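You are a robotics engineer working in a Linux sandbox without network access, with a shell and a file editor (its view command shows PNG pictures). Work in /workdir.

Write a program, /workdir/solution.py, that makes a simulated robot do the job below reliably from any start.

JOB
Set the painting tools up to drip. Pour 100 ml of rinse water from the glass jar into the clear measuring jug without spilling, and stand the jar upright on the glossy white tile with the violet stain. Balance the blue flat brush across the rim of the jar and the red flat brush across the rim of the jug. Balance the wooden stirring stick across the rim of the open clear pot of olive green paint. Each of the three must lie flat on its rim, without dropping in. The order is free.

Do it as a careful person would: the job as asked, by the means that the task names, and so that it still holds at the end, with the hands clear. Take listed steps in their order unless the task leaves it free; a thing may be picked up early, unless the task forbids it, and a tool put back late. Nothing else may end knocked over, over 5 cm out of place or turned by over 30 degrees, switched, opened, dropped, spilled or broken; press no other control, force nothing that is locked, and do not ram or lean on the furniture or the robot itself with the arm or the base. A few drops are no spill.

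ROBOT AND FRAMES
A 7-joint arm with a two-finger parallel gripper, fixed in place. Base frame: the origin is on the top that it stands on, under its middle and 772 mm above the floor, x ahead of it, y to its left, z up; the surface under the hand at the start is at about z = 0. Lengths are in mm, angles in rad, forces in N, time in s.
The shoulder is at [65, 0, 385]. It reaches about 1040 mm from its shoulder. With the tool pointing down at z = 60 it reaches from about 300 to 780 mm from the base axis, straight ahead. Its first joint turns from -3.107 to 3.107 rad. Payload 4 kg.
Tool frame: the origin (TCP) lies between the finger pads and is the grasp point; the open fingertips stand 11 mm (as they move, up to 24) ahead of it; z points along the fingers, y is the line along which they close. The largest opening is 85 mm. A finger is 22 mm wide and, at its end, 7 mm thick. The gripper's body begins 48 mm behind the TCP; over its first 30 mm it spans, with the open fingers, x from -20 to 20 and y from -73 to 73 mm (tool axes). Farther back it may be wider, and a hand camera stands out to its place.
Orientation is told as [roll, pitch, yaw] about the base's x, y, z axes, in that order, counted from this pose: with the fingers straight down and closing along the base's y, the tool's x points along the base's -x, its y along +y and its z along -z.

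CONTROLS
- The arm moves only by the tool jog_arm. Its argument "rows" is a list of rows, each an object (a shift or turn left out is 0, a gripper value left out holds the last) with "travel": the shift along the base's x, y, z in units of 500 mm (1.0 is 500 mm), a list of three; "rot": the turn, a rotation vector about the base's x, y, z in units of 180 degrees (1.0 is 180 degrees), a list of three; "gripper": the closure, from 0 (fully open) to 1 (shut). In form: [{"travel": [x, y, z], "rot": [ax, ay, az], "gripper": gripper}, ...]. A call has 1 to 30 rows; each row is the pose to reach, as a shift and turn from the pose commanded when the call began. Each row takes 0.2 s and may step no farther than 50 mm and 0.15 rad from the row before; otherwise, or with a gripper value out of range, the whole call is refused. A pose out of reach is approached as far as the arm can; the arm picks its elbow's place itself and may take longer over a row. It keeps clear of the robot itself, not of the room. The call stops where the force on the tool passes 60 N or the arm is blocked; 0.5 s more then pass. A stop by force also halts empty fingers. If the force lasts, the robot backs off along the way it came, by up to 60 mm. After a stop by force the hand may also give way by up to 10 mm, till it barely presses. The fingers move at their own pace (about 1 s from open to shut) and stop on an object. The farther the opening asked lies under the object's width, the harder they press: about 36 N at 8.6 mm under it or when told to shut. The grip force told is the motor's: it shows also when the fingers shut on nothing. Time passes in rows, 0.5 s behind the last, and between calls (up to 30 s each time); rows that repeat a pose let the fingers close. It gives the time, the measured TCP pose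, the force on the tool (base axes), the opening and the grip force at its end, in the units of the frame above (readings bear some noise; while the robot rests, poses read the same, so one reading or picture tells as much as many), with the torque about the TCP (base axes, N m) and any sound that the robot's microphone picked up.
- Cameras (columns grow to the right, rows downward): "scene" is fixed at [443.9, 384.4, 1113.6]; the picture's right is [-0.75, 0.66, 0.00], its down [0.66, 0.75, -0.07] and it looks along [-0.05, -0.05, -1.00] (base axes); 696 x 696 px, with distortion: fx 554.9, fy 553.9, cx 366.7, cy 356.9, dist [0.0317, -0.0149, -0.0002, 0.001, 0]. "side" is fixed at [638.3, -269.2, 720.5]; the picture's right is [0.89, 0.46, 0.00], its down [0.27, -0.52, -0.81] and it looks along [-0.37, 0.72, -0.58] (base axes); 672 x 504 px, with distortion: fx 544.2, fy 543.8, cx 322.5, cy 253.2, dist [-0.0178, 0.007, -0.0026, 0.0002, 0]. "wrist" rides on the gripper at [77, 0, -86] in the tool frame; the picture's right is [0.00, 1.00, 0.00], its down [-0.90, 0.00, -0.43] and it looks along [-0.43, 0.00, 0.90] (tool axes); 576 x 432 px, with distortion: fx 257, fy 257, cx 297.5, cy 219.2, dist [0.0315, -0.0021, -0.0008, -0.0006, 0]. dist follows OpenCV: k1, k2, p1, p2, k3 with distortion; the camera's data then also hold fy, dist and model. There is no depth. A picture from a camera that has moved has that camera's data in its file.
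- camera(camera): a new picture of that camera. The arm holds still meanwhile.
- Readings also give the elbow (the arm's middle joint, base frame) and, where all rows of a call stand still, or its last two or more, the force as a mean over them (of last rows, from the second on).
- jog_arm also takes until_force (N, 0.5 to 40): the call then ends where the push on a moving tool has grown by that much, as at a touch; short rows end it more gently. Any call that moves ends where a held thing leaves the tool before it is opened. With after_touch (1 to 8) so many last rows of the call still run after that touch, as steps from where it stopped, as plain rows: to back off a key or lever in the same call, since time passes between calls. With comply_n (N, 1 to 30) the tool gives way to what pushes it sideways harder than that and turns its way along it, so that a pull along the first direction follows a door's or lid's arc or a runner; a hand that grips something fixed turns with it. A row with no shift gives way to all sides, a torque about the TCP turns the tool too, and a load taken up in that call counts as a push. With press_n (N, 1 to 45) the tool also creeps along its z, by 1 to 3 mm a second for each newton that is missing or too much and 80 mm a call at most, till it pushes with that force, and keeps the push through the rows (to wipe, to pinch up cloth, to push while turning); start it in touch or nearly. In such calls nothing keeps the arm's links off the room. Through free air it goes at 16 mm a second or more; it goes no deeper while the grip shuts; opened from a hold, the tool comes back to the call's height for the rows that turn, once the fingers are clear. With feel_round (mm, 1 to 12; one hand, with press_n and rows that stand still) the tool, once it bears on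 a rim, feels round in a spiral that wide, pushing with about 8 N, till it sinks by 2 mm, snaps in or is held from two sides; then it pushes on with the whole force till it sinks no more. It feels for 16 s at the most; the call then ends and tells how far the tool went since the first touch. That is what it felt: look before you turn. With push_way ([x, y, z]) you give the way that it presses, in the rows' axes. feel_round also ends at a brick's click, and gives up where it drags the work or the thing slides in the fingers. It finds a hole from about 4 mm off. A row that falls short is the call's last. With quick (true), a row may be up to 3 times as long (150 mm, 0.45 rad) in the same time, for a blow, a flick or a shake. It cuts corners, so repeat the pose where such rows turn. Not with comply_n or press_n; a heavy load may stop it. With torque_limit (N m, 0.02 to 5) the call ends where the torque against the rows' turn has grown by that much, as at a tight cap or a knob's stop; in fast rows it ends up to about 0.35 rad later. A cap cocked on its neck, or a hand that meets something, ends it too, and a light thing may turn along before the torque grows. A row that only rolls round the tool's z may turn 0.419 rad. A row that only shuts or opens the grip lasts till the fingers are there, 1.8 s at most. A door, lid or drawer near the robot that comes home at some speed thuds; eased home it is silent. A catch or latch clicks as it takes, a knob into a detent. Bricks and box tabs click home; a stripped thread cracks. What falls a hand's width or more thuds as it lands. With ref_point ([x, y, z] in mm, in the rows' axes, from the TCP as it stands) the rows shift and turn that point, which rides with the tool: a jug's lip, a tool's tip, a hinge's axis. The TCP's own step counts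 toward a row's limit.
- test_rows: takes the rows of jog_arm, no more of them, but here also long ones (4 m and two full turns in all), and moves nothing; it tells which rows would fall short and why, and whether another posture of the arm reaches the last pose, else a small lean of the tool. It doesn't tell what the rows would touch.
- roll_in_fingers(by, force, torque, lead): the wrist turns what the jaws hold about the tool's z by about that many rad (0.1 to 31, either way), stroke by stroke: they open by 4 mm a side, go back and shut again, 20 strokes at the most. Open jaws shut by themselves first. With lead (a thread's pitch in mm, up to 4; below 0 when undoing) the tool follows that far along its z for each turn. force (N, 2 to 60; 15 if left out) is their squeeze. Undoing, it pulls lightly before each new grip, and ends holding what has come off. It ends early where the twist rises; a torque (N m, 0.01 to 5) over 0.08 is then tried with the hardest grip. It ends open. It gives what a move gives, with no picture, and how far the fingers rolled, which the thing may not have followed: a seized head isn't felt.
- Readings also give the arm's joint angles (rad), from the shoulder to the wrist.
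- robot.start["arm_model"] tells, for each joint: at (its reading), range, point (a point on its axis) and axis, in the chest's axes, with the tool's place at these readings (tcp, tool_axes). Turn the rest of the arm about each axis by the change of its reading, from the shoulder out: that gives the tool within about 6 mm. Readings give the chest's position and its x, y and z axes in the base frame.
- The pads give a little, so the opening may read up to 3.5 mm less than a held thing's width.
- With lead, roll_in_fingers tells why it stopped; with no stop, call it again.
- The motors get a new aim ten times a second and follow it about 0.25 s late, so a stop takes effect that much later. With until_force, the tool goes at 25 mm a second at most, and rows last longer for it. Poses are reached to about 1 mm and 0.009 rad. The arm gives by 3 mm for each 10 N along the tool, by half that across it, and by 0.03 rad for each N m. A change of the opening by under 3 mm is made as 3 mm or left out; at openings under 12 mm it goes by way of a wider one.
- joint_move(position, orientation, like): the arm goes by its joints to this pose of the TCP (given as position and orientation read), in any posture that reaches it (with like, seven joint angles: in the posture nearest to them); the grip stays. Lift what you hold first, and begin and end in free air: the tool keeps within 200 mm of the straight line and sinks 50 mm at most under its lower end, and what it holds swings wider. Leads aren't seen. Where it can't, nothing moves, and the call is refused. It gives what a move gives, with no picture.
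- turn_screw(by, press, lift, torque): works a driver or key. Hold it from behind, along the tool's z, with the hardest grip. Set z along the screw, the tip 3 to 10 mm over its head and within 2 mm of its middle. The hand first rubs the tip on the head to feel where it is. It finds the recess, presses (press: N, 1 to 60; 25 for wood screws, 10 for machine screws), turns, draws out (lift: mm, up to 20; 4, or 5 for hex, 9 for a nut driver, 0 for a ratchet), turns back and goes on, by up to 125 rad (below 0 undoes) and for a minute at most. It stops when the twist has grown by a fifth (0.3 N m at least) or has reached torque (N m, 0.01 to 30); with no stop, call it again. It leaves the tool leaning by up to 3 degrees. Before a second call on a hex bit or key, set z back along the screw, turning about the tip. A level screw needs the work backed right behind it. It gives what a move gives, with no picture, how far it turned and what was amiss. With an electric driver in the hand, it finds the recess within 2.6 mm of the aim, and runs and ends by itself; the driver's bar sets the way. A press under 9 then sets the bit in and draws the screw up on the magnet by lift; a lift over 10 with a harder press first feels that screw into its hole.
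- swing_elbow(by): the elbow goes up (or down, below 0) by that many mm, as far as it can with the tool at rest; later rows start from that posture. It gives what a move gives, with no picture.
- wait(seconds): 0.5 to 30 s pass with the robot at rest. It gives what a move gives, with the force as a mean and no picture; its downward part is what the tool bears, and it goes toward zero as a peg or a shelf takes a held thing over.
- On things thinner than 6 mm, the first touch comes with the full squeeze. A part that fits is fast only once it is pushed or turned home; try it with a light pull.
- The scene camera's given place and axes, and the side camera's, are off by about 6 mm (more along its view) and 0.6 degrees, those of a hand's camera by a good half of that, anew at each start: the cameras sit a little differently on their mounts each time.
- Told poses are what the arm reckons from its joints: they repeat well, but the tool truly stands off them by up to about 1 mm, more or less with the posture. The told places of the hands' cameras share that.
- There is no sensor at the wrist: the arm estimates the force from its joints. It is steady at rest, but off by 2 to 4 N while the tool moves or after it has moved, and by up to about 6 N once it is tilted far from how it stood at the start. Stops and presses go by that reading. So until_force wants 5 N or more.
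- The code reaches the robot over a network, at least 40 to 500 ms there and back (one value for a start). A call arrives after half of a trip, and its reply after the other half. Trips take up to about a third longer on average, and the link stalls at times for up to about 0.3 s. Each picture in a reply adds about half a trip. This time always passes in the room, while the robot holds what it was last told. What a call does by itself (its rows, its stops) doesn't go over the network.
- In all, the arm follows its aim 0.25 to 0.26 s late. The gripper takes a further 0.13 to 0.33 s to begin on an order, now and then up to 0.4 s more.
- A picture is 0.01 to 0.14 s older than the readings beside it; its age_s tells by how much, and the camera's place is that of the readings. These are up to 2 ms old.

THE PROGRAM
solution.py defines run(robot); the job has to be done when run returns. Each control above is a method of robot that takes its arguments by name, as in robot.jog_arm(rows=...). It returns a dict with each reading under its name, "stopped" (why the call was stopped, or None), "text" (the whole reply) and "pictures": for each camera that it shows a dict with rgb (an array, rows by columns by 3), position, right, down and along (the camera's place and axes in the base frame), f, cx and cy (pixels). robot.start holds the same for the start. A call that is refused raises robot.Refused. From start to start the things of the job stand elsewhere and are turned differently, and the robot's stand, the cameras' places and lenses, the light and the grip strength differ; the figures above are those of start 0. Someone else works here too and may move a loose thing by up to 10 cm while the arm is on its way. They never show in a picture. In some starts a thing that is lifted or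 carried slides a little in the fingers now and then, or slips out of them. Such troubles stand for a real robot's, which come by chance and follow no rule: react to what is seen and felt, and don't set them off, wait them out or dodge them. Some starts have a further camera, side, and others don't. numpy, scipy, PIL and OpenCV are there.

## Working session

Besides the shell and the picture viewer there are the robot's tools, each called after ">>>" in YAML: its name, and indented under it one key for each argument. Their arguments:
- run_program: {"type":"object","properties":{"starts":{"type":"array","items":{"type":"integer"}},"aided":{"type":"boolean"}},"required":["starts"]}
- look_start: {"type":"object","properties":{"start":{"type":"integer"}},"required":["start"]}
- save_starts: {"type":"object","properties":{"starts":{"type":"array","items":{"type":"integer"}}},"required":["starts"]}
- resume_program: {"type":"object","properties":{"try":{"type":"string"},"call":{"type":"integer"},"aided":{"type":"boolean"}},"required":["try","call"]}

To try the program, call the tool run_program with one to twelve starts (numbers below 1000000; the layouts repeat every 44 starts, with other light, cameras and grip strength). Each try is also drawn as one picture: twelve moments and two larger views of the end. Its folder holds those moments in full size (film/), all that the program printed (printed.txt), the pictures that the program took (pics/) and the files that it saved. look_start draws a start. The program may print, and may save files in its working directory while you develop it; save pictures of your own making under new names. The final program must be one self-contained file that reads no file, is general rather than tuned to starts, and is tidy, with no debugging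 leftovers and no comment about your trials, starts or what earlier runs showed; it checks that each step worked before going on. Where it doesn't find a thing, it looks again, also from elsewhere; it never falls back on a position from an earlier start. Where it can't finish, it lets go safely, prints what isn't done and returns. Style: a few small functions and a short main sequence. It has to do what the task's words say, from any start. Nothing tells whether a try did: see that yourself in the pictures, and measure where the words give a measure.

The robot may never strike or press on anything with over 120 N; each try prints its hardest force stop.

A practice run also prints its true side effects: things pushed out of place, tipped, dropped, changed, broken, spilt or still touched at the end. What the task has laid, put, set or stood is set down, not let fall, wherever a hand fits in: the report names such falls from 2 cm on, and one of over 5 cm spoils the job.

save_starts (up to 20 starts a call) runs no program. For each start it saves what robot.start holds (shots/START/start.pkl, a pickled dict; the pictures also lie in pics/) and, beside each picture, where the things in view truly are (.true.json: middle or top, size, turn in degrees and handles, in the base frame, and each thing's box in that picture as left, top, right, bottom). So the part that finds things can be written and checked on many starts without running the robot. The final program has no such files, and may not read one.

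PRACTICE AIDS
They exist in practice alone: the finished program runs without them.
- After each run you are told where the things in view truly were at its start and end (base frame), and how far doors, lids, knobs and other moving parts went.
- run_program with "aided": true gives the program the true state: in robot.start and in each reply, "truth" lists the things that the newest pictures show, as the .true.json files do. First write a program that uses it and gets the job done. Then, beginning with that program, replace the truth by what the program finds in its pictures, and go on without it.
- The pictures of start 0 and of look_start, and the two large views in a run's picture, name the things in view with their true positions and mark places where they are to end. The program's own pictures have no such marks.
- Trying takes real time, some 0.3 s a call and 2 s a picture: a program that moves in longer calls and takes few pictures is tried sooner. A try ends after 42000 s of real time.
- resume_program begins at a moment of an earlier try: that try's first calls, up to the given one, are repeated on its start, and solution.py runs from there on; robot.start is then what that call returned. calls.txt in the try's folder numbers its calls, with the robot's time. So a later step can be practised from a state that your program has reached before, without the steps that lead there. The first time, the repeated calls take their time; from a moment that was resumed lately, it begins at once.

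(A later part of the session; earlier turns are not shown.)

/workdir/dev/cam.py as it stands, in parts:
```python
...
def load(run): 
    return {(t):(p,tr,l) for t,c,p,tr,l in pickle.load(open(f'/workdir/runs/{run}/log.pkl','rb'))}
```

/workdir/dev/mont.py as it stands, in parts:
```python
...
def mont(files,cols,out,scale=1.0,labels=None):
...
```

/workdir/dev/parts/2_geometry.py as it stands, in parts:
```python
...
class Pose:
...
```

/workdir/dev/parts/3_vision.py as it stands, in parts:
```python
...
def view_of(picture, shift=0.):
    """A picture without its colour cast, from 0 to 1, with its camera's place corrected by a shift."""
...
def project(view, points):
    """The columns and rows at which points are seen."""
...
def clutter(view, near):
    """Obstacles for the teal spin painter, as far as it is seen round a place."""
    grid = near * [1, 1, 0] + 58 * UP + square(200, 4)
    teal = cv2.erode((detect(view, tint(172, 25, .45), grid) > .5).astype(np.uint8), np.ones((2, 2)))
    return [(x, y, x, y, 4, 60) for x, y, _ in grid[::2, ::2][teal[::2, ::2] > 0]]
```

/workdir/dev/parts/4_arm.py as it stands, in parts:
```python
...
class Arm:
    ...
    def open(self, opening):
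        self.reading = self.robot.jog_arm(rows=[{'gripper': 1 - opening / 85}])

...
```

```bash
cd /workdir && cat dev/parts/3_vision.py
```

```text
# ---------------------------------------------------------------- pictures

def view_of(picture, shift=0.):
    """A picture without its colour cast, from 0 to 1, with its camera's place corrected by a shift."""
    rgb = picture['rgb'].astype(np.float32) + 1
    cast = rgb / rgb.mean(2, keepdims=True)
    cast = np.median(cast[abs(cast - 1).max(2) < .2], 0)
    camera = Pose(np.add(picture['position'], shift), np.transpose([picture[k] for k in ('right', 'down', 'along')]))
    return dict(picture, camera=camera, rgb=np.minimum(rgb * cast.max() / cast / 256, 1),
                clear=np.ones(rgb.shape[:2], np.float32))


def project(view, points):
    """The columns and rows at which points are seen."""
    rays = view['camera'].inverse().points(points)
    x, y = np.moveaxis(np.clip(rays[..., :2] / np.maximum(rays[..., 2:], 1), -2, 2), -1, 0)
    k1, k2, p1, p2, k3 = view['dist']
    r2 = x * x + y * y
    gain = 1 + r2 * (k1 + r2 * (k2 + r2 * k3))
    column = view['cx'] + view['f'] * (x * gain + 2 * p1 * x * y + p2 * (r2 + 2 * x * x))
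    row = view['cy'] + view['fy'] * (y * gain + 2 * p2 * x * y + p1 * (r2 + 2 * y * y))
    return np.stack([column, row], -1).astype(np.float32)


def square(half, step):
    """A level grid of points round the origin."""
    ticks = step * np.arange(-(half // step), half // step + 1.)
    return np.stack(np.meshgrid(ticks, ticks, 0., indexing='ij'), -1)[:, :, 0]


def detect(view, cue, grid):
    """How strongly a cue shows at each point of a grid; nothing where it is out of sight."""
    pixels = project(view, grid)
    rgb = cv2.remap(view['rgb'], pixels, None, cv2.INTER_LINEAR, borderMode=cv2.BORDER_REPLICATE)
    return cue(rgb) * cv2.remap(view['clear'], pixels, None, cv2.INTER_LINEAR)


def tint(hue, spread, palest, deepest=1.):
    def cue(rgb):
        h, s, v = cv2.split(cv2.cvtColor(rgb, cv2.COLOR_RGB2HSV))
        return (ramp(abs((h - hue + 180) % 360 - 180), spread, spread / 2) * ramp(s, palest / 2, palest)
                * ramp(s, deepest * 1.3, deepest) * ramp(v, .1, .25))
    return cue


def white(rgb):
    return ramp(rgb.min(2), .3, .9)


def edges(rgb):
    """Edge directions as complex numbers of twice their angle, alike for faint and strong edges."""
    along_x, along_y = np.gradient(cv2.GaussianBlur(np.log(rgb.mean(2) + .05), (0, 0), .8))
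    doubled = (along_x + 1j * along_y) ** 2
    return doubled / (cv2.GaussianBlur(abs(doubled), (0, 0), 1) + .008 ** 2)


def disc(radius):
    return lambda x, y: np.hypot(x, y) - radius


def box(start, end, half_width):
    return lambda x, y: np.maximum(np.maximum(start - x, x - end), abs(y) - half_width)


def jug_rim(x, y):
    return np.hypot(x, y) - 57.5 - 13.5 * np.exp(-(np.arctan2(y, x) / .33) ** 2)


# For each thing: the turn in degrees after which it looks the same, the score that counts as seen,
# and its parts as (height, cue, signed distance from the part's outline, weight).
BRISTLES = (6, tint(35, 16, .3), box(70, 97, 11), .3)
LOOKS = {
    'jar': (0, .5, [(100, edges, disc(35.3), .7), (100, tint(175, 50, .08, .3), disc(37), .3)]),
    'jug': (360, .4, [(145, edges, jug_rim, .5), (3, edges, disc(48), .4), (130, edges, box(-92, -50, 10), .1)]),
    'pot': (0, .4, [(46, tint(71, 11, .25), disc(29), 1)]),
    'tile': (90, .5, [(8, white, box(-75, 75, 75), .3), (8, edges, box(-75, 75, 75), .3),
                      (8, tint(260, 50, .1, .45), disc(18), .4)]),
    'stick': (180, .45, [(3, tint(45, 30, .14, .45), box(-75, 75, 9), .6), (3, white, box(-75, 75, 9), .4)]),
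    'blue': (360, .5, [(8, tint(223, 24, .35), box(-93, 40, 6.5), .7), BRISTLES]),
    'red': (360, .5, [(8, tint(0, 24, .4), box(-93, 40, 6.5), .7), BRISTLES]),
}
TEMPLATE_HALF = 110


def template(cue, outline, heading, step):
    x, y, _ = np.moveaxis(square(TEMPLATE_HALF, step) @ turn(heading * UP), -1, 0)
    distance = outline(x, y)
    if cue is edges:
        along_x, along_y = np.gradient(distance, step)
        band = np.exp(-(distance / 2.5) ** 2)
        return band * (along_x - 1j * along_y) ** 2 / band.sum()
    inside = ramp(distance, step / 2, -step / 2)
    around = (distance < 10) - inside
    return inside / inside.sum() - around / around.sum()


def sightings(name, view, near, reach, step=1, swing=180, swing_step=10):
    """Yields (score, pose) of the best matches of a thing within reach of a pose and at its height."""
    period, _, parts = LOOKS[name]
    count = min(swing, period / 2) // swing_step
    headings = near.heading + DEGREE * swing_step * np.arange(-count, count + 1)
    scores = 0
    for height, cue, outline, weight in parts:
        found = detect(view, cue, near.place + height * UP + square(reach + TEMPLATE_HALF, step))
        scores = scores + weight * np.array([
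            fftconvolve(found, template(cue, outline, heading, step)[::-1, ::-1], 'valid').real for heading in headings])
    places, best, which = near.place + square(reach, step), scores.max(0), scores.argmax(0)
    while True:
        peak = np.unravel_index(best.argmax(), best.shape)
        yield best[peak], upright(places[peak], headings[which[peak]])
        best[np.linalg.norm(places - places[peak], axis=-1) < 80] = -1


def find(name, view, near, reach):
    """The pose of a thing in a close picture, or None."""
    _, rough = next(sightings(name, view, near, reach))
    score, pose = next(sightings(name, view, rough, 4, swing=6, swing_step=1))
    return pose if score > LOOKS[name][1] else None


def ring(radius, count=90):
    return radius * level(np.arange(count) * 2 * np.pi / count).T


def fit_ring(view, shade, steps, guess, rise, axes):
    """The middle of the circle, within `rise` above and below a guess, where a shade changes most.
    Steps holds a (radius, rating of the shade's fall from inside to outside) for each edge."""
    half = np.linalg.norm(guess - view['camera'].place) / view['f']

    def shades(middles, radius):
        pixels = project(view, middles[..., None, :] + ring(radius) @ axes.T)
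        return map_coordinates(shade, [pixels[..., 1], pixels[..., 0]], order=1, mode='nearest')

    def score(middles):
        return np.mean([np.tanh(rating(shades(middles, radius - half) - shades(middles, radius + half))).mean(-1)
                        for radius, rating in steps], 0)

    tries = np.vstack([guess + square(8, 1).reshape(-1, 3) + z * UP for z in np.arange(-rise, rise + 1, 1.5)])
    start = tries[score(tries).argmax()]
    fit = minimize(lambda middle: -score(middle), start, method='Nelder-Mead',
                   options={'initial_simplex': start + np.eye(4, 3), 'xatol': .01})
    if -fit.fun < .3:
        raise Trouble('the rim of the jar or the edge of its water cannot be seen')
    return fit.x


def jar_rim(view, jar):
    """The middle of the rim of the jar, whose pose is roughly known."""
    shade = np.log(cv2.GaussianBlur(view['rgb'], (0, 0), .6).mean(2) + .04) / .35
    return fit_ring(view, shade, [(JAR_RIM, np.abs), (JAR_MOUTH, np.negative)], jar.points(TOP['jar'] * UP), 9, jar.axes)


def water_surface(view, rim):
    """The middle of the water's surface, which is greener and bluer than the bare wall above it."""
    red, green, blue = cv2.split(cv2.GaussianBlur(view['rgb'], (0, 0), .8) + .04)
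    return fit_ring(view, np.log((green + blue) / red) / .06, [(JAR_BORE, np.positive)], rim - 57 * UP, 33, np.eye(3))


def clutter(view, near):
    """Obstacles for the teal spin painter, as far as it is seen round a place."""
    grid = near * [1, 1, 0] + 58 * UP + square(200, 4)
    teal = cv2.erode((detect(view, tint(172, 25, .45), grid) > .5).astype(np.uint8), np.ones((2, 2)))
    return [(x, y, x, y, 4, 60) for x, y, _ in grid[::2, ::2][teal[::2, ::2] > 0]]
```

```bash
cd /workdir && cat dev/parts/4_arm.py dev/parts/5_jar.py
```

```text
# ---------------------------------------------------------------- the robot and what it knows

CAMERA = np.array([77., 0., -86.])
FINGERS_DOWN = np.array([-1, 1, -1])


class Arm:
    """The robot, the pose last commanded, and what it holds: a name, and the tool's pose in that thing's frame."""

    def __init__(self, robot):
        self.robot, self.reading = robot, robot.start
        self.pose = self.measured()
        self.held = self.grip = self.taken_at = None
        self.camera_shift = np.zeros(3)

    def measured(self):
        axes = Rotation.from_euler('xyz', self.reading['orientation']).as_matrix() * FINGERS_DOWN
        return Pose(np.array(self.reading['position'], float), axes)

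    def rows(self, poses):
        return [{'travel': ((pose.place - self.pose.place) / 500).tolist(),
                 'rot': (rotation(self.pose, pose) / np.pi).tolist()} for pose in poses]

    def reaches(self, poses):
        """Whether the arm can go through these poses from its posture."""
        some = poses[::-int(np.ceil(len(poses) / 30))][::-1]
        return 'fall short' not in self.robot.test_rows(rows=self.rows(some))['text']

    def follow(self, poses, **feel):
        """Goes through the poses; tells whether a touch that was asked for ended the move."""
        for first in range(0, len(poses), 30):
            part = poses[first:first + 30]
            self.reading = self.robot.jog_arm(rows=self.rows(part), **feel)
            stopped = self.reading['stopped']
            if stopped or 'out of reach' in self.reading['text']:
                self.pose = self.measured()
                if feel and 'as was asked' in str(stopped):
                    return True
                raise Trouble(stopped or 'a pose is out of reach')
            self.pose = part[-1]
        return False

    def go(self, pose, step=40., **feel):
        return pose is not self.pose and self.follow(line(self.pose, pose, step), **feel)

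    def way(self, goal):
        """The poses up, over everything and down to a goal; straight there if it is at hand."""
        if apart(self.pose, goal) < 25 and angle(self.pose, goal) < .3:
            return line(self.pose, goal)
        start, end = overhead(self.pose, CARRY_HEIGHT), overhead(goal, CARRY_HEIGHT)
        return line(self.pose, start)[:-1] + [start] * (start is not self.pose) + arc(start, end)[:-1] + [end] + (
            line(end, goal) if end is not goal else [])

    def by_rows(self, goal):
        """Short ways go row by row, and so does the jar, which has to stay upright."""
        return self.held == 'jar' or (apart(self.pose, goal) < 250 and angle(self.pose, goal) < .6)

    def travel(self, goal):
        if self.by_rows(goal) and (self.held == 'jar' or self.reaches(self.way(goal))):
            return self.follow(self.way(goal))
        self.rise()
        above = overhead(goal, TRAVEL_HEIGHT)
        orientation = Rotation.from_matrix(above.axes * FINGERS_DOWN).as_euler('xyz')
        try:
            self.reading = self.robot.joint_move(position=above.place.tolist(), orientation=orientation.tolist(),
                                                 like=posture(goal)[1].tolist())
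        except self.robot.Refused:
            return self.follow(self.way(goal))
        self.pose = self.measured() if self.reading['stopped'] else above
        if self.reading['stopped']:
            raise Trouble(self.reading['stopped'])
        return self.go(goal)

    def rise(self):
        self.go(overhead(self.pose, CARRY_HEIGHT if self.held == 'jar' else TRAVEL_HEIGHT))

    def lower(self, goal, expected):
        """Goes gently down to a pose, or to a touch on the last `expected` mm; tells whether it touched."""
        for force in (6, 10):
            early = goal.moved(expected * UP)
            if not self.go(early, step=5, until_force=force) or self.pose.place[2] < early.place[2] + 2:
                return self.go(goal, step=1, until_force=6)
        raise Trouble('something is in the way')

    def open(self, opening):
        self.reading = self.robot.jog_arm(rows=[{'gripper': 1 - opening / 85}])

    def close(self, name, grip):
        self.open(0)
        if not self.holds(name):
            raise Trouble(f'the fingers have missed the {name}')
        self.held, self.grip, self.taken_at = name, grip, self.pose

    def wait(self, seconds):
        self.reading = self.robot.wait(seconds=seconds)

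    def holds(self, name):
        low, high = (73, 83) if name == 'jar' else (8, 22)
        return low < self.reading['finger_gap'] < high

    def look(self, settle=.5):
        """A picture of the wrist camera, in which a held jar is marked as blocking the sight."""
        self.wait(settle)
        if self.held and not self.holds(self.held):
            raise Trouble(f'the {self.held} has slipped out of the fingers')
        view = view_of(self.robot.camera(camera='wrist')['pictures']['wrist'], self.pose.axes @ self.camera_shift)
        if self.held == 'jar':
            mouth = (self.pose @ self.grip.inverse()).points(ring(JAR_RIM + 3) + TOP['jar'] * UP)
            cv2.fillConvexPoly(view['clear'], project(view, mouth).astype(np.int32), 0)
        return view


class Bench:
    """Where the things were last seen, and how much water the jar held."""

    def __init__(self, robot):
        self.arm = Arm(robot)
        self.things, self.clutter = {}, []
        self.view = self.water_before = self.water = self.skew = None

    def obstacles(self, *but):
        return np.array(STAND + [
            (*pose.points([start, 0, 0])[:2], *pose.points([end, 0, 0])[:2], radius, pose.place[2] + TOP[name])
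            for name, pose in self.things.items() if name not in but for start, end, radius in BULK[name]], float)

    def sight(self, name, near, reach=130):
        """Looks for a thing from here, and notes its pose if it is seen."""
        self.view = self.arm.look()
        pose = find(name, self.view, near, reach)
        if pose:
            self.things[name], self.clutter = pose, clutter(self.view, pose.place)
        return bool(pose)

    def viewpoints(self, target, height=230, like=None):
        """Poses from which the camera sees a point past what is held, the easiest and steepest first."""
        held = self.arm.held
        gaze = (-.12, 0, 1) if held == 'jar' else (-.25, .42, 1) if held else (-.25, 0, 1)
        pitches = JAR_PITCH + np.linspace(0, safe_tilt(self.water), 4) if held == 'jar' else np.arange(40, 80, 12) * DEGREE
        options = []
        for heading, pitch in product(bearing(target) + np.arange(-120, 121, 30) * DEGREE, pitches):
            axes = tool_axes(heading, pitch)
            ray, offset = axes @ gaze / np.linalg.norm(gaze), axes @ CAMERA
            lowest = max(height, CARRY_HEIGHT) if held == 'jar' else height
            pose = Pose(target - offset + ray * (lowest + offset[2] - target[2]) / ray[2], axes)
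            cost = effort([pose], hand_balls(85), np.array(STAND)) + 4 * (1 + ray[2])
            options.append((cost + (angle(pose, like) if like else 0), pose))
        return ranked(options)

    def reachable(self, poses):
        for pose in poses:
            if self.arm.held != 'jar' or self.arm.reaches(self.arm.way(pose)):
                return pose
        raise Trouble('no pose to look from is in reach')

    def inspect(self, name, near, reach=130, looks=3):
        """Looks for a thing round a pose, from one side after another."""
        poses = self.viewpoints(near.place + TOP[name] * UP)
        for _ in range(looks):
            pose = self.reachable(poses)
            self.arm.travel(pose)
            if self.sight(name, near, reach):
                return True
            poses = sorted(poses, key=lambda other: np.linalg.norm(other.place - pose.place) < 150)
        return False

    def overview(self):
        """Wide pictures of the bench, by the scene camera and from two high poses, and the middle of what they show."""
        views = [view_of(self.arm.robot.camera(camera='scene')['pictures']['scene'])]
        camera = views[0]['camera']
        middle = camera.place - camera.axes[:, 2] * camera.place[2] / camera.axes[2, 2]
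        for ahead in (-170, 170):
            self.arm.travel(self.reachable(self.viewpoints(middle + ahead * level(bearing(middle)), 430)))
            views.append(self.arm.look())
        return views, upright(middle)

    def search(self, name, views, middle):
        """Looks closely at the likeliest places in wide pictures until it finds the thing."""
        matches = [sightings(name, view, middle, 650, step=2) for view in views]
        places = ranked((-score, pose) for match in matches for score, pose in islice(match, 4)
                        if 180 < np.hypot(*(pose.place - SHOULDER)[:2]) < 1100)
        for _ in range(4):
            if places and self.inspect(name, places[0], 60, looks=2):
                return
            places = [pose for pose in places if apart(pose, places[0]) > 60]
        raise Trouble(f'the {name} is not found')

    def refind(self, name):
        if not self.inspect(name, self.things[name]):
            self.search(name, *self.overview())

    def best_way(self, name, ways):
        """The cheapest of the ways to a thing. ways() yields (cost, poses); the first pose is gone to from above."""
        arm = self.arm
        balls = held_balls(arm.held, arm.grip) if arm.held else hand_balls(85 if name == 'jar' else ROD_OPENING)
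        obstacles = np.vstack([self.obstacles(name, arm.held), *self.clutter])
        options = ((cost + .2 * angle(arm.pose, way[0]) + effort([overhead(way[0], CARRY_HEIGHT)] + way, balls, obstacles), way)
                   for cost, way in ways())
        for way in ranked(options):
            if arm.held != 'jar' or arm.reaches(arm.way(way[0]) + way[1:]):
                return way
        raise Trouble(f'there is no free way to the {name}')

    def approach(self, name, ways):
        """Looks at a thing from nearby, again if it has moved, and gives the best way to it."""
        for _ in range(4):
            before, start = self.things[name], self.best_way(name, ways)[0]
            top = before.place + TOP[name] * UP
            self.arm.travel(self.reachable(self.viewpoints(top, 200, start)) if self.arm.held else start)
            if not self.sight(name, before):
                self.refind(name)
            if apart(before, self.things[name]) < 15:
                return self.best_way(name, ways)
        raise Trouble(f'the {name} does not stay in its place')

    def put_down(self, goal):
        """Sets the held thing down with the tool at this pose: the jar by touch, a rod just over its support."""
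        arm, name = self.arm, self.arm.held
        arm.travel(goal.moved(30 * UP))
        if not arm.lower(goal.moved((-10 if name == 'jar' else 1) * UP), 14 if name == 'jar' else 5) and name == 'jar':
            raise Trouble('the jar has not touched down')
        if not arm.holds(name):
            raise Trouble(f'the {name} has slipped out of the fingers')
        rest = goal @ arm.grip.inverse()
        arm.open(85 if name == 'jar' else arm.reading['finger_gap'] + 14)
        self.things[name], arm.held = upright(rest.place, rest.heading), None
        arm.go(arm.pose.moved(60 * UP).back(30), step=15)
        arm.open(85)


# ---------------------------------------------------------------- the jar

JAR_GRIP = Pose(np.array([-4., 0., 72.]), tool_axes(0., JAR_PITCH))
HEADINGS = np.arange(-120, 121, 15) * DEGREE
LIP_LEAD = 22
STILL_HEAD, POUR_HEAD = 2.9, 4.5


def tilt_for(water, head):
    """The tilt at which the jar keeps this much water, with its surface so many mm over the lip."""
    across = np.linspace(-1, 1, 201)

    def kept(tilt):
        depth = (JAR_MOUTH - JAR_BORE * across) * np.tan(tilt) - head / np.cos(tilt)
        return volume(np.average(np.clip(depth, 0, JAR_DEPTH), weights=np.sqrt(1 - across ** 2)))

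    return brentq(lambda tilt: kept(tilt) - np.clip(water, 20, 330), 0, 89 * DEGREE)


def volume(depth):
    """The water in the jar when its surface is this far under the rim."""
    return np.pi * JAR_BORE ** 2 * (JAR_DEPTH - depth) / 1000


def safe_tilt(water):
    return np.clip(tilt_for(water, STILL_HEAD) - 22 * DEGREE, 0, 30 * DEGREE)


def calibrate(bench):
    """Finds how the wrist camera sits on its mount, by looking at the jar's rim from three sides."""
    arm, jar, equations, rims = bench.arm, bench.things['jar'], [], []
    for heading in bearing(jar.place) + np.array([-90, 0, 90]) * DEGREE:
        arm.travel(bench.viewpoints(jar.place + TOP['jar'] * UP, like=Pose(jar.place, tool_axes(heading, 76 * DEGREE)))[0])
        if not bench.sight('jar', jar):
            bench.refind('jar')
            raise Trouble('the jar has moved')
        rims.append(jar_rim(bench.view, bench.things['jar']) - TOP['jar'] * UP)
        equations.append(np.hstack([np.eye(3, 2), -arm.pose.axes]))
    solution = np.linalg.lstsq(np.vstack(equations), np.hstack(rims), rcond=None)[0]
    if abs((equations @ solution - rims)[:, :2]).max() > 2.5:
        raise Trouble('the views of the jar do not agree')
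    arm.camera_shift = arm.camera_shift + solution[2:]


def gauge(bench):
    """Measures the water in the held jar, and how the jar sits in the fingers."""
    arm = bench.arm
    view, tool = arm.look(settle=1.5), arm.measured()
    rim = jar_rim(view, tool @ arm.grip.inverse())
    axis = rim - water_surface(view, rim)
    bench.water, axis = volume(np.linalg.norm(axis)), axis / np.linalg.norm(axis)
    if bench.skew is None:
        bench.skew = (axis - UP) @ tool.axes
    axes = turn(np.cross(UP, axis - tool.axes @ bench.skew)) @ turn(tool.heading * UP)
    arm.grip = Pose(rim - TOP['jar'] * axes[:, 2], axes).inverse() @ tool


def has_slid(bench):
    jar = bench.arm.measured() @ bench.arm.grip.inverse()
    return np.linalg.norm(jar_rim(bench.view, jar) - jar.points(TOP['jar'] * UP)) > 1.5


def take_jar(bench):
    arm = bench.arm

    def ways():
        jar = bench.things['jar']
        for heading in bearing(jar.place) + HEADINGS:
            grasp = upright(jar.place, heading) @ JAR_GRIP
            yield 0, [grasp.moved(90 * UP - 30 * level(heading)), grasp]

    arm.open(85)
    hover, grasp = bench.approach('jar', ways)
    jar, camera = bench.things['jar'], bench.view['camera'].place
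    ray = jar_rim(bench.view, jar) - camera
    shift = camera + ray * (jar.place[2] + TOP['jar'] - camera[2]) / ray[2] - TOP['jar'] * UP - jar.place
    arm.travel(hover.moved(shift))
    if arm.go(grasp.moved(shift), step=5, until_force=9):
        raise Trouble('the fingers have met the jar')
    arm.close('jar', JAR_GRIP)
    bench.skew = None
    gauge(bench)
    bench.water_before = bench.water_before or bench.water
    arm.rise()


def tilted(arm, jug, heading, side, tilt, gap):
    """The tool's pose with the jar tilted over the jug, everything held a gap higher than its rim."""
    toward = level(heading + side)
    axes = turn(tilt * np.cross(UP, toward)) @ turn(heading * UP)
    lip = axes @ (JAR_MOUTH * level(side) + TOP['jar'] * UP)
    jar = Pose(jug.place + LIP_LEAD * toward - lip, axes)
    balls = hand_balls(80)
    lowest = min(jar.points(ring(40))[:, 2].min(), ((jar @ arm.grip).points(balls[:, :3])[:, 2] - balls[:, 3]).min())
    return (jar @ arm.grip).moved((TOP['jug'] + gap - lowest) * UP)


def pour_once(bench, amount):
    """Tilts the jar just so far, and so long, that the amount runs into the jug."""
    arm = bench.arm
    start = tilt_for(bench.water, STILL_HEAD) - 10 * DEGREE
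    end = tilt_for(bench.water - amount, np.interp(amount, [0, 50], [STILL_HEAD, POUR_HEAD]))
    tilts = [*np.arange(end, start, -2.5 * DEGREE)[::-1], *[end] * 3, *end - np.arange(1, 6) * 7 * DEGREE]

    def ways():
        jug = bench.things['jug']
        for heading, side in product(bearing(jug.place) + HEADINGS, np.arange(-90, 91, 15) * DEGREE):
            if posture(tilted(arm, jug, heading, side, end, 8))[0] < np.inf:
                yield side ** 2, [tilted(arm, jug, heading, side, tilts[-1], 25)] + [
                    tilted(arm, jug, heading, side, tilt, 8) for tilt in tilts]

    way = bench.approach('jug', ways)
    if not has_slid(bench):
        arm.travel(way[0])
        arm.follow(line(way[0], way[1], swing=.07))
        arm.follow(way[2:])


def right_jar(arm):
    """Turns the held jar upright, at carrying height."""
    lean = np.cross((arm.pose @ arm.grip.inverse()).axes[:, 2], UP)
    vector = lean * np.arcsin(np.linalg.norm(lean)) / (np.linalg.norm(lean) + 1e-9)
    straight = Pose(arm.pose.place * [1, 1, 0] + min(arm.pose.place[2], CARRY_HEIGHT - 2) * UP, turn(vector) @ arm.pose.axes)
    arm.go(overhead(straight, CARRY_HEIGHT))


def pour(bench):
    if not bench.arm.held:
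        take_jar(bench)
    for _ in range(5):
        gauge(bench)
        missing = AMOUNT - (bench.water_before - bench.water)
        if missing < 6:
            print(f'poured {AMOUNT - missing:.0f} ml')
            return
        pour_once(bench, missing)
        right_jar(bench.arm)
    raise Trouble('too little water has run out')


def jar_is_on_tile(bench):
    jar, tile = bench.things['jar'], bench.things['tile']
    if bench.arm.held or jar.place[2] < 4:
        return False
    bench.refind('jar')
    if not bench.sight('tile', tile):
        bench.refind('tile')
    return abs(bench.things['tile'].inverse().points(bench.things['jar'].place)[:2]).max() < 38


def stand_jar(bench):
    arm = bench.arm

    def ways():
        tile = bench.things['tile']
        toward = bearing(tile.place)
        for heading, short in product(toward + HEADINGS, range(0, 33, 4)):
            goal = upright(tile.place + TOP['tile'] * UP - short * level(toward), heading) @ arm.grip
            yield (short / 15) ** 2, [goal.moved(30 * UP), goal]

    if jar_is_on_tile(bench):
        return
    if not arm.held:
        take_jar(bench)
    bench.put_down(bench.approach('tile', ways)[-1])
    if not jar_is_on_tile(bench):
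        raise Trouble('the jar does not stand on the tile')
```

```bash
cd /workdir && cat dev/parts/6_rods.py dev/parts/7_main.py dev/debug.py dev/trial_dry.py dev/data.py
```

```text
# ---------------------------------------------------------------- the brushes and the stick

SEAT = {'stick': 0, 'blue': 12, 'red': 5}


def rod_grips(name):
    """Yields (cost, the tool's pose in the rod's frame), with the fingertips on the surface under it."""
    places, leans = ((0, 15, -15, 30, -30), (0,)) if name == 'stick' else ((15, 0, -15), (0, 10, -10))
    for pitch, heading, lean, along in product((90, 75, 60, 50, 42, 35), (0, np.pi), leans, places):
        axes = turn(lean * DEGREE * level(0.)) @ tool_axes(heading, pitch * DEGREE)
        fingertip = axes @ [-11 * (pitch < 90), 0, 23.5]
        cost = ((90 - pitch) / (30 if name == 'stick' else 50)) ** 2 + abs(lean) / 12 + ((along - places[0]) / 25) ** 2
        yield cost, Pose(along * level(0.) - fingertip, axes)


def ways_to_lay(bench, name, vessel, grip):
    """Yields (cost, poses) for each direction in which the rod can lie across the vessel, best clear of a spout."""
    stand = bench.things[vessel]
    for heading in np.arange(0, 360, 15) * DEGREE:
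        goal = upright(stand.place + TOP[vessel] * UP - SEAT[name] * level(heading), heading) @ grip
        on_spout = vessel == 'jug' and abs(np.sin(heading - stand.heading)) < .55
        yield 1. * on_spout, [goal.moved(40 * UP), goal]


def take_rod(bench, name, vessel):
    arm = bench.arm

    def laying(grip):
        balls, obstacles = held_balls(name, grip), bench.obstacles(name, vessel)
        return min(cost + effort(way[1:], balls, obstacles) for cost, way in ways_to_lay(bench, name, vessel, grip))

    grips = [(cost + laying(grip), grip) for cost, grip in rod_grips(name)]

    def ways():
        for cost, grip in grips:
            grasp = bench.things[name] @ grip
            yield cost, [grasp.back(130), grasp.back(40), grasp]

    arm.open(60)
    hover, near, grasp = bench.approach(name, ways)
    arm.travel(hover)
    arm.open(ROD_OPENING)
    arm.go(grasp.moved(25 * UP), step=25)
    if not arm.lower(grasp.moved(-6 * UP), 14):
        raise Trouble('the fingers have not met the bench')
    arm.go(arm.pose.moved((0 if name == 'stick' else 1) * UP))
    arm.close(name, bench.things[name].inverse() @ arm.pose)
    arm.go(arm.pose.moved(70 * UP), step=15)


def lies_across(bench, name, vessel):
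    rod = bench.things[name]
    if bench.arm.held or rod.place[2] < TOP[vessel] - 10:
        return False
    if bench.inspect(name, rod, reach=20) and bench.sight(vessel, bench.things[vessel]):
        offset = bench.things[name].inverse().points(bench.things[vessel].place)
        if np.hypot(offset[0] - SEAT[name], offset[1]) < 18:
            return True
    bench.things[name] = upright(rod.place * [1, 1, 0], rod.heading)
    return False


def balance(bench, name, vessel):
    arm = bench.arm
    if lies_across(bench, name, vessel):
        return
    if not arm.held:
        take_rod(bench, name, vessel)
    bench.put_down(bench.approach(vessel, lambda: ways_to_lay(bench, name, vessel, arm.grip))[-1])
    if not lies_across(bench, name, vessel):
        raise Trouble(f'the {name} does not lie across the {vessel}')


# ---------------------------------------------------------------- the job

def survey(bench):
    bench.arm.open(85)
    wide = bench.overview()
    bench.search('jar', *wide)
    calibrate(bench)
    for name in ('jug', 'pot', 'stick', 'red', 'blue', 'tile'):
        bench.search(name, *wide)


def recover(bench):
    """Notes whether the held thing is lost, and brings the hand up."""
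    arm = bench.arm
    arm.wait(.5)
    if arm.held and not arm.holds(arm.held):
        arm.held = None
    if arm.held == 'jar':
        right_jar(arm)
    elif not arm.held:
        arm.open(max(arm.reading['finger_gap'], ROD_OPENING) if arm.reading['finger_gap'] < 60 else 85)
    arm.rise()


def put_back(bench):
    if bench.arm.held:
        bench.put_down(bench.arm.taken_at)


def attempt(bench, step, *names):
    """Tries a step up to three times; tells whether it has worked."""
    failures = Trouble, bench.arm.robot.Refused
    for _ in range(3):
        try:
            step(bench, *names)
            return True
        except failures as trouble:
            print(f'{step.__name__}: {trouble}')
            with suppress(*failures):
                recover(bench)
    return False


def run(robot):
    bench = Bench(robot)
    if not attempt(bench, survey):
        print('not done: nothing of the job, since the things are not all found')
        return
    undone = [] if attempt(bench, pour) else ['100 ml in the jug']
    steps = {'the jar on the tile': (stand_jar,),
             'the blue brush across the jar': (balance, 'blue', 'jar'),
             'the stick across the pot': (balance, 'stick', 'pot'),
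             'the red brush across the jug': (balance, 'red', 'jug')}
    # The second pass finds each step done, unless a later one has disturbed it.
    for goal, step in [*steps.items()] * 2:
        if goal not in undone and not attempt(bench, *step):
            undone.append(goal)
            attempt(bench, put_back)
    attempt(bench, recover)
    print('not done: ' + ', '.join(undone) if undone else 'done')


# ======== development only
import pickle, time, traceback
np.set_printoptions(precision=1, suppress=True)
LOG = []
class Spy:
    def __init__(s, robot): s._r = robot; s.start = robot.start; s.Refused = robot.Refused; s.n = 0; s.t = 0
    def __getattr__(s, k):
        f = getattr(s._r, k)
        def call(**kw):
            s.n += 1
            try: r = f(**kw)
            except s.Refused as e: print('   REFUSED', k, e); raise
            s.t = r.get('time', s.t)
            if k == 'camera': LOG.append(dict(kind='pic', n=s.n, cam=kw['camera'], pic=r['pictures'][kw['camera']], truth=r.get('truth')))
            elif k == 'test_rows':
                if 'fall short' in r['text']: print('   short:', r['text'][:200])
            else:
                LOG.append(dict(kind=k, n=s.n, kw=kw, r={a: b for a, b in r.items() if a not in ('pictures',)}))
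                if r['stopped'] or 'out of reach' in r['text']: print(f'   [{s.n}] {k} stopped', str(r['stopped'])[:70], r['position'], r['contact_force'])
            return r
        return call
def spy(owner, name, show):
    f = getattr(owner, name) if isinstance(owner, type) else globals()[name]
    def g(*a, **k):
        r = f(*a, **k); print(f'[{SPY.n} {SPY.t:.0f}s]', name, show(r, *a, **k)); return r
    g.__name__ = name
    setattr(owner, name, g) if isinstance(owner, type) else globals().__setitem__(name, g)
def pp(p): return None if p is None else f'{p.place} h{np.degrees(p.heading):.0f}'
def tp(p): return f'{p.place} az{np.degrees(np.arctan2(*(p.axes[:, 2] + .01 * p.axes[:, 0])[1::-1])):.0f} pitch{np.degrees(np.arcsin(-p.axes[2, 2].clip(-1, 1))):.0f} roll{np.degrees(np.arcsin(p.axes[2, 1])):.0f}'
def _find(r, name, view, near, reach):
    sc = next(sightings(name, view, r or next(sightings(name, view, near, reach))[1], 4, swing=6, swing_step=1))[0]
    LOG.append(dict(kind='find', name=name, near=(near.place, near.heading), reach=reach, cam=view['camera'].place, clear=view['clear'].astype(np.uint8), got=r and (r.place, r.heading), score=sc))
    return f'{name} {sc:.2f} {pp(r)}'
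spy(None, 'find', _find)
spy(None, 'calibrate', lambda r, b: b.arm.camera_shift)
spy(None, 'gauge', lambda r, b: f'water {b.water:.1f} grip {tp(b.arm.grip)} exact pitch {np.degrees(np.arcsin(-b.arm.grip.axes[2, 2])):.2f} roll {np.degrees(np.arcsin(b.arm.grip.axes[2, 1])):.2f} skew {np.degrees(b.skew)}')
spy(None, 'has_slid', lambda r, b: r)
spy(Bench, 'approach', lambda r, b, name, ways: f'{name} -> {tp(r[-1])} q{np.array(b.arm.reading["joint angles"])}')
spy(Arm, 'close', lambda r, a, name, grip: f'{name} gap {a.reading["finger_gap"]} grip {tp(grip)} q{np.array(a.reading["joint angles"])}')
spy(Arm, 'lower', lambda r, a, goal, e: f'touch {r} at {a.pose.place[2] - goal.place[2]:.1f} over goal, F {a.reading["contact_force"]}')
_run = run
def run(robot):
    global SPY
    SPY = Spy(robot); t0 = time.time()
    LOG.append(dict(kind='start', truth=robot.start.get('truth')))
    try: (globals().get('trial') or _run)(SPY)
    except Exception: print(traceback.format_exc())
    finally:
        print(f'real {time.time() - t0:.0f} s, cpu {time.process_time():.0f} s'); pickle.dump(LOG, open('log.pkl', 'wb'))
def trial(robot):
    bench = Bench(robot)
    if not attempt(bench, survey): return
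    for step in [(balance, 'blue', 'jar'), (balance, 'stick', 'pot'), (balance, 'red', 'jug')]:
        attempt(bench, *step) or attempt(bench, put_back)
    attempt(bench, recover)
import pickle, json, numpy as np, glob
def start(s):
    st=pickle.load(open(f'/workdir/shots/{s}/start.pkl','rb'))
    T={}
    for cam in ['scene','side','wrist']:
        try: th=json.load(open(f'/workdir/shots/{s}/pics/000_{cam}.true.json'))['things']
        except Exception: continue
        for t in th: T.setdefault((t['name'],tuple(t['centre'])),t)
    return st, things(T.values())
def things(ts):
    out={}; br=[]
    for t in ts:
        n=t['name']; c=np.array(t['centre'][:2],float)
        if 'yaw' not in t: continue
        y=np.radians(t['yaw'])
        if n=='rinse jar': out['jar']=(c,y)
        if n=='measuring jug': out['jug']=(c-14*np.array([np.cos(y),np.sin(y)]),y+np.pi)
        if n=='mixing tile': out['tile']=(c,y)
        if n=='stirring stick': out['stick']=(c,y)
        if n=='pot of olive paint': out['pot']=(c,y)
        if n=='flat brush': br.append((c,y))
    if len(br)==2:
        a,b=br
        # blue lies on the side of the table's front edge, where the jar is
        ref=out.get('jar',out.get('pot'))[0]; m=(a[1]+b[1])/2 if abs(a[1]-b[1])<1 else (a[1]+b[1])/2+np.pi
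        n=np.array([-np.sin(m),np.cos(m)])
        if abs((a[0]-ref)@n)>abs((b[0]-ref)@n): a,b=b,a
        out['blue'],out['red']=a,b
    return out
```

View /workdir/start0/pics/000_scene.png

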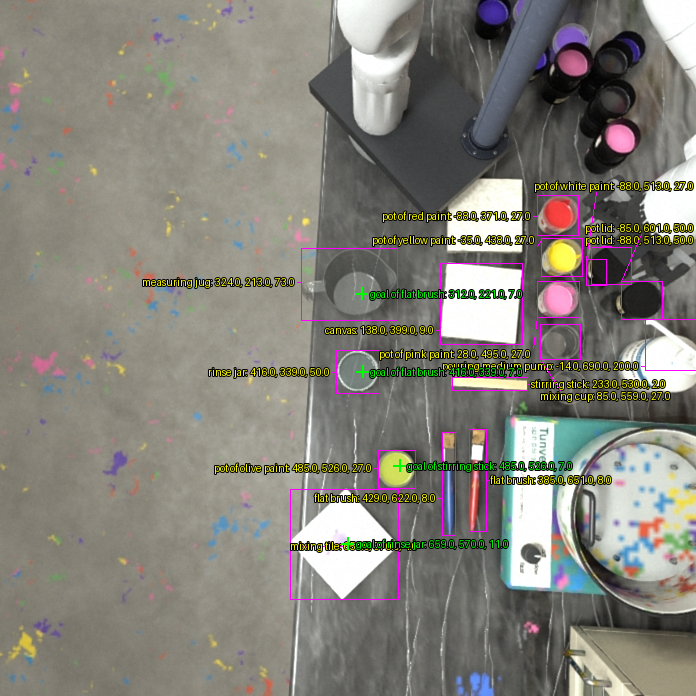

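>>> run_program:
  starts: [0]
  aided: true

```text
start 0: the program ran to its end; ended at 287 s after 139 calls; force stops 0; side effects: none; picture: runs/010_start0/film.png
truly, at the start (base frame, mm): rinse jar middle [416.0, 339.0, 50.0], turned -91.0 degrees; measuring jug middle [324.0, 213.0, 73.0], turned -36.0 degrees; mixing tile middle [659.0, 570.0, 4.0], turned 91.0 degrees; flat brush middle [429.0, 622.0, 8.0], turned -132.0 degrees; stirring stick middle [233.0, 530.0, 2.0], turned 135.0 degrees; pot of olive paint middle [485.0, 526.0, 27.0], turned -134.0 degrees; flat brush middle [385.0, 651.0, 8.0], turned -137.0 degrees; pouring medium pump middle [-14.0, 690.0, 200.0], slid to -0.0 (shut 0.0, open 13.0); pot of pink paint middle [28.0, 495.0, 27.0], turned 37.0 degrees; pot lid middle [-88.0, 513.0, 50.0], turned 45.0 degrees; pot of yellow paint middle [-35.0, 438.0, 27.0], turned 37.0 degrees; mixing cup middle [85.0, 559.0, 27.0], turned 45.0 degrees; canvas middle [138.0, 399.0, 9.0], turned 42.0 degrees; pot lid middle [-85.0, 601.0, 50.0], turned 55.0 degrees; pot of white paint middle [-88.0, 513.0, 27.0], turned 45.0 degrees; pot of red paint middle [-88.0, 371.0, 27.0], turned 37.0 degrees
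truly, at the end (base frame, mm): rinse jar middle [416.0, 339.0, 50.0], turned -91.0 degrees; measuring jug middle [324.0, 213.0, 73.0], turned -36.0 degrees; mixing tile middle [659.0, 570.0, 4.0], turned 91.0 degrees; flat brush middle [430.0, 345.0, 107.0], turned -166.0 degrees; stirring stick middle [488.0, 523.0, 56.0], turned 135.0 degrees; pot of olive paint middle [485.0, 526.0, 27.0], turned -134.0 degrees; flat brush middle [385.0, 651.0, 8.0], turned -137.0 degrees; speed dial middle [404.0, 799.0, 81.0], turned to 0.0 degrees (shut 0.0, open 120.0); canvas middle [138.0, 399.0, 9.0], turned 42.0 degrees
truly, parts that move: pouring medium pump slides from 0 (shut) to 13 (open) mm: -0 at the start, -0 to -0 on the way, -0 at the end; speed dial turns from 0 (shut) to 120 (open) degrees: 0 at the start, 0 to 0 on the way, 0 at the end; spin painter lid turns from 0 (shut) to 98 (open) degrees: -0 at the start, -0 to -0 on the way, -0 at the end; spin platter turns from 0 (shut) to 360 (open) degrees: -0 at the start, -0 to -0 on the way, -0 at the end; heat switch turns from 8 (shut) to -8 (open) degrees: 8 at the start, 8 to 8 on the way, 8 at the end
[12 27s] find jar 0.85 [415.4 336.1   0. ] h0
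[17 41s] find jar 0.83 [413.4 339.1   0. ] h0
[22 52s] find jar 0.84 [415.4 336.1   0. ] h0
[27 62s] find jar 0.82 [417.4 338.1   0. ] h0
[27 62s] calibrate [ 2.6 -1.  -3.8]
[32 93s] find jug 0.63 [312.4 220.1   0. ] h144
[37 108s] find pot 0.59 [488.4 523.1   0. ] h0
[41 116s] find stick 0.70 [232.4 530.1   0. ] h-45
[45 126s] find red 0.80 [384.4 649.1   0. ] h-137
[49 136s] find blue 0.83 [428.4 620.1   0. ] h-132
[53 144s] find tile 0.52 [659.4 569.1   0. ] h1
[58 152s] find blue 0.84 [427.4 619.1   0. ] h-132
[58 152s] approach blue -> [420.4 611.3  25.5] az48 pitch75 roll0 q[ 1.1  0.9  0.   1.2  0.   0.7 -0.3]
   [64] jog_arm stopped stopped in row 14: the force on the tool changed by as much as was ask [420.3, 611.6, 25.4] [0.8, 1.3, -0.7]
[64 164s] lower touch True at 5.9 over goal, F [0.8, 1.3, -0.7]
[66 167s] close blue gap 14.0 grip [10.3 -0.3 26.4] az180 pitch75 roll0 q[ 1.1  1.2  0.   1.1  0.   0.6 -0.3]
[72 177s] find jar 0.73 [415.4 341.1   0. ] h0
[72 177s] approach jar -> [417.  341.8 126.4] az15 pitch75 roll0 q[ 1.3  0.6  0.3  1.8  0.   0.6 -0.8]
[76 184s] lower touch False at 0.0 over goal, F [2.1, 0.3, -0.2]
[83 193s] find blue 0.82 [429.  343.2 100. ] h-165
[85 196s] find jar 0.61 [415.4 338.1   0. ] h0
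[91 207s] find stick 0.66 [233.4 529.1   0. ] h-45
[91 207s] approach stick -> [233.4 529.1  23.5] az135 pitch90 roll0 q[ 1.2  0.8 -0.   1.4  0.   0.9  1.1]
   [97] jog_arm stopped stopped in row 12: the force on the tool changed by as much as was ask [233.1, 529.1, 23.4] [0.0, 1.2, 0.8]
[97 217s] lower touch True at 5.9 over goal, F [0.0, 1.2, 0.8]
[99 220s] close stick gap 17.9 grip [-0.2 -0.2 23.4] az180 pitch90 roll0 q[ 1.2  1.1 -0.   1.4  0.   0.6  1.1]
[105 230s] find pot 0.62 [488.4 523.1   0. ] h0
[105 230s] approach pot -> [488.1 523.1  77.4] az135 pitch90 roll0 q[ 0.6  0.9 -0.2  1.2 -0.1  1.1  1.8]
[109 237s] lower touch False at 0.0 over goal, F [0.2, -0.3, 0.6]
[117 253s] find stick 0.61 [485.4 524.1  54. ] h-46
[119 255s] find pot 0.33 None
balance: the stick does not lie across the pot
balance: there is no free way to the stick
balance: there is no free way to the stick
balance: there is no free way to the red
balance: there is no free way to the red
balance: there is no free way to the red
real 385 s, cpu 44 s
```

View /workdir/runs/010_start0/film.png

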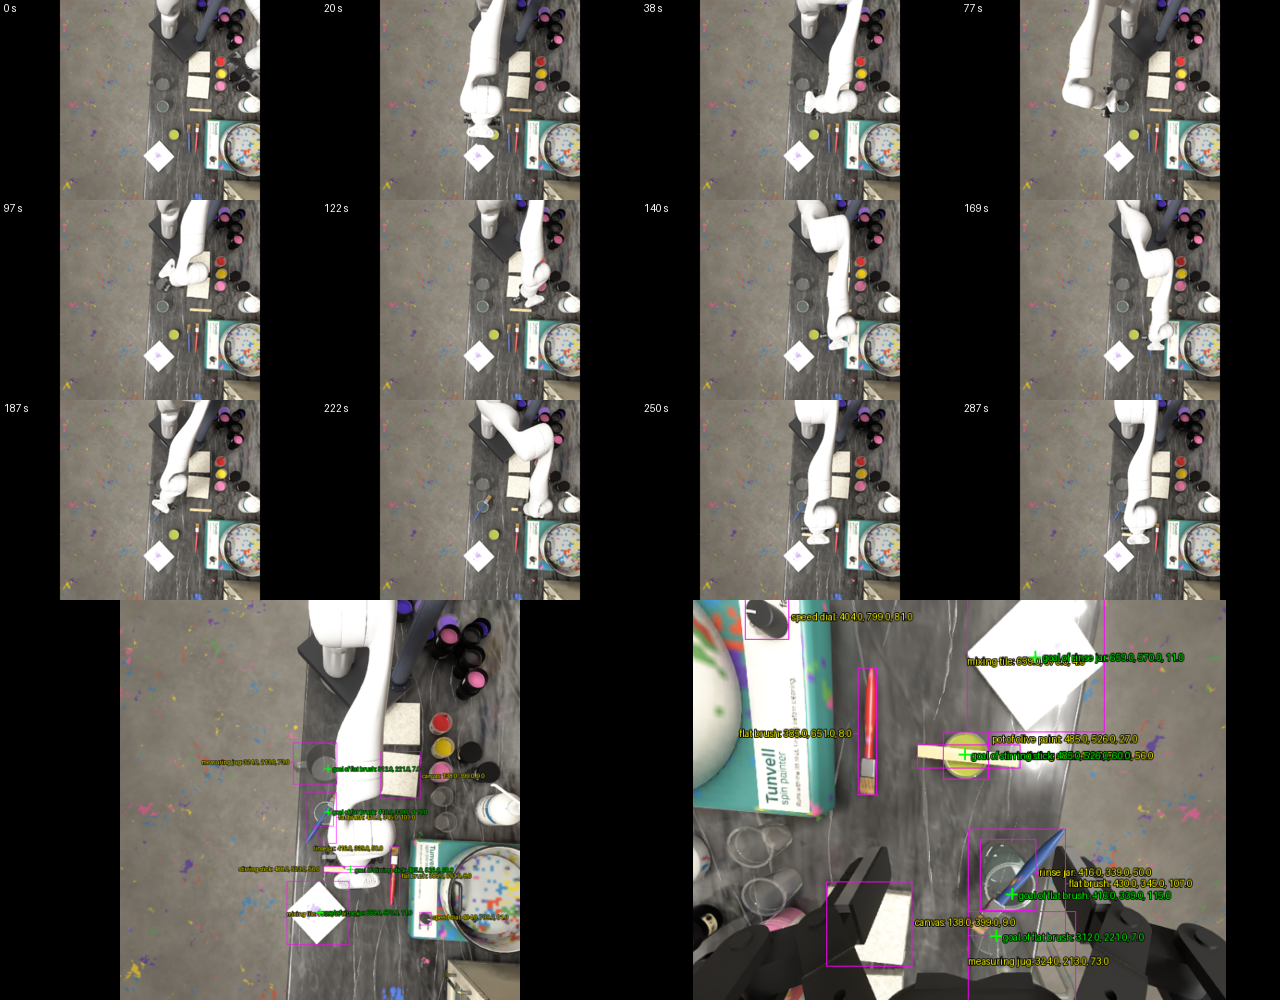

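```bash
cd /workdir && ls runs/010_start0 runs/010_start0/pics | head -60; cat dev/mont.py
```

```text
runs/010_start0:
calls.txt
film
film.png
log.pkl
pics
printed.txt
solution.py

runs/010_start0/pics:
000_scene.json
000_scene.png
000_side.json
000_side.png
000_wrist.json
000_wrist.png
002_scene.json
002_scene.png
006_wrist.json
006_wrist.png
010_wrist.json
010_wrist.png
015_wrist.json
015_wrist.png
021_wrist.json
021_wrist.png
027_wrist.json
027_wrist.png
033_wrist.json
033_wrist.png
040_wrist.json
040_wrist.png
047_wrist.json
047_wrist.png
052_wrist.json
052_wrist.png
057_wrist.json
057_wrist.png
062_wrist.json
062_wrist.png
067_wrist.json
067_wrist.png
073_wrist.json
073_wrist.png
089_wrist.json
089_wrist.png
102_wrist.json
102_wrist.png
104_wrist.json
104_wrist.png
111_wrist.json
111_wrist.png
127_wrist.json
127_wrist.png
141_wrist.json
141_wrist.png
143_wrist.json
143_wrist.png
import sys, cv2, numpy as np
def mont(files,cols,out,scale=1.0,labels=None):
    ims=[cv2.imread(f) if isinstance(f,str) else f for f in files]
    ims=[cv2.resize(i,None,fx=scale,fy=scale,interpolation=cv2.INTER_AREA if scale<1 else cv2.INTER_CUBIC) for i in ims]
    h=max(i.shape[0] for i in ims); w=max(i.shape[1] for i in ims)
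    rows=(len(ims)+cols-1)//cols
    M=np.zeros((rows*h,cols*w,3),np.uint8)
    for k,i in enumerate(ims):
        r,c=divmod(k,cols); M[r*h:r*h+i.shape[0],c*w:c*w+i.shape[1]]=i
        if labels: cv2.putText(M,str(labels[k]),(c*w+3,r*h+14),0,0.5,(0,255,255),1)
    cv2.imwrite(out,M)
if __name__=='__main__':
    mont(sys.argv[4:],int(sys.argv[2]),sys.argv[1],float(sys.argv[3]))
```

```bash
cd /workdir && cat > dev/logs.py <<'EOF'
import sys, pickle, glob, numpy as np, cv2
sys.path[:0]=['/workdir','/workdir/dev']
import importlib, types
S=types.ModuleType('S'); sys.modules['S']=S
exec(compile(''.join(open(f).read() for f in sorted(glob.glob('/workdir/dev/parts/*.py'))),'parts','exec'),S.__dict__)
from data import things, start
np.set_printoptions(precision=1,suppress=True,linewidth=160)
def log(run):
    d=glob.glob(f'/workdir/runs/{int(run):03d}_start*')[0] if str(run).isdigit() else run
    return pickle.load(open(d+'/log.pkl','rb'))
def finds(L):
    """(find entry, view, truth list)"""
    pic=None
    for e in L:
        if e['kind']=='pic': pic=e
        if e['kind']=='find':
            v=S.view_of(pic['pic']); v['camera']=S.Pose(e['cam'],v['camera'].axes); v['clear']=e['clear'].astype(np.float32)
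            yield e,v,pic['truth']
def bgr(v): return (v['rgb'][...,::-1]*255).astype(np.uint8).copy()
EOF
cat > /tmp/t1.py <<'EOF'
import sys; sys.path.insert(0,'/workdir/dev')
from logs import *
from mont import mont
L=log(10); ims=[]; labs=[]
for e,v,t in finds(L):
    im=bgr(v)
    c=S.clutter(v,e['got'][0] if e['got'] else e['near'][0])
    for x,y,*_ in c:
        p=S.project(v,np.array([x,y,58.])); cv2.circle(im,tuple(p.astype(int)),1,(0,0,255),-1)
    ims.append(im); labs.append(f"{e['name']} {e['score']:.2f} n={len(c)}")
mont(ims,4,'/workdir/view/m.png',.75,labs)
EOF
python /tmp/t1.py
```

```text
(no output)
```

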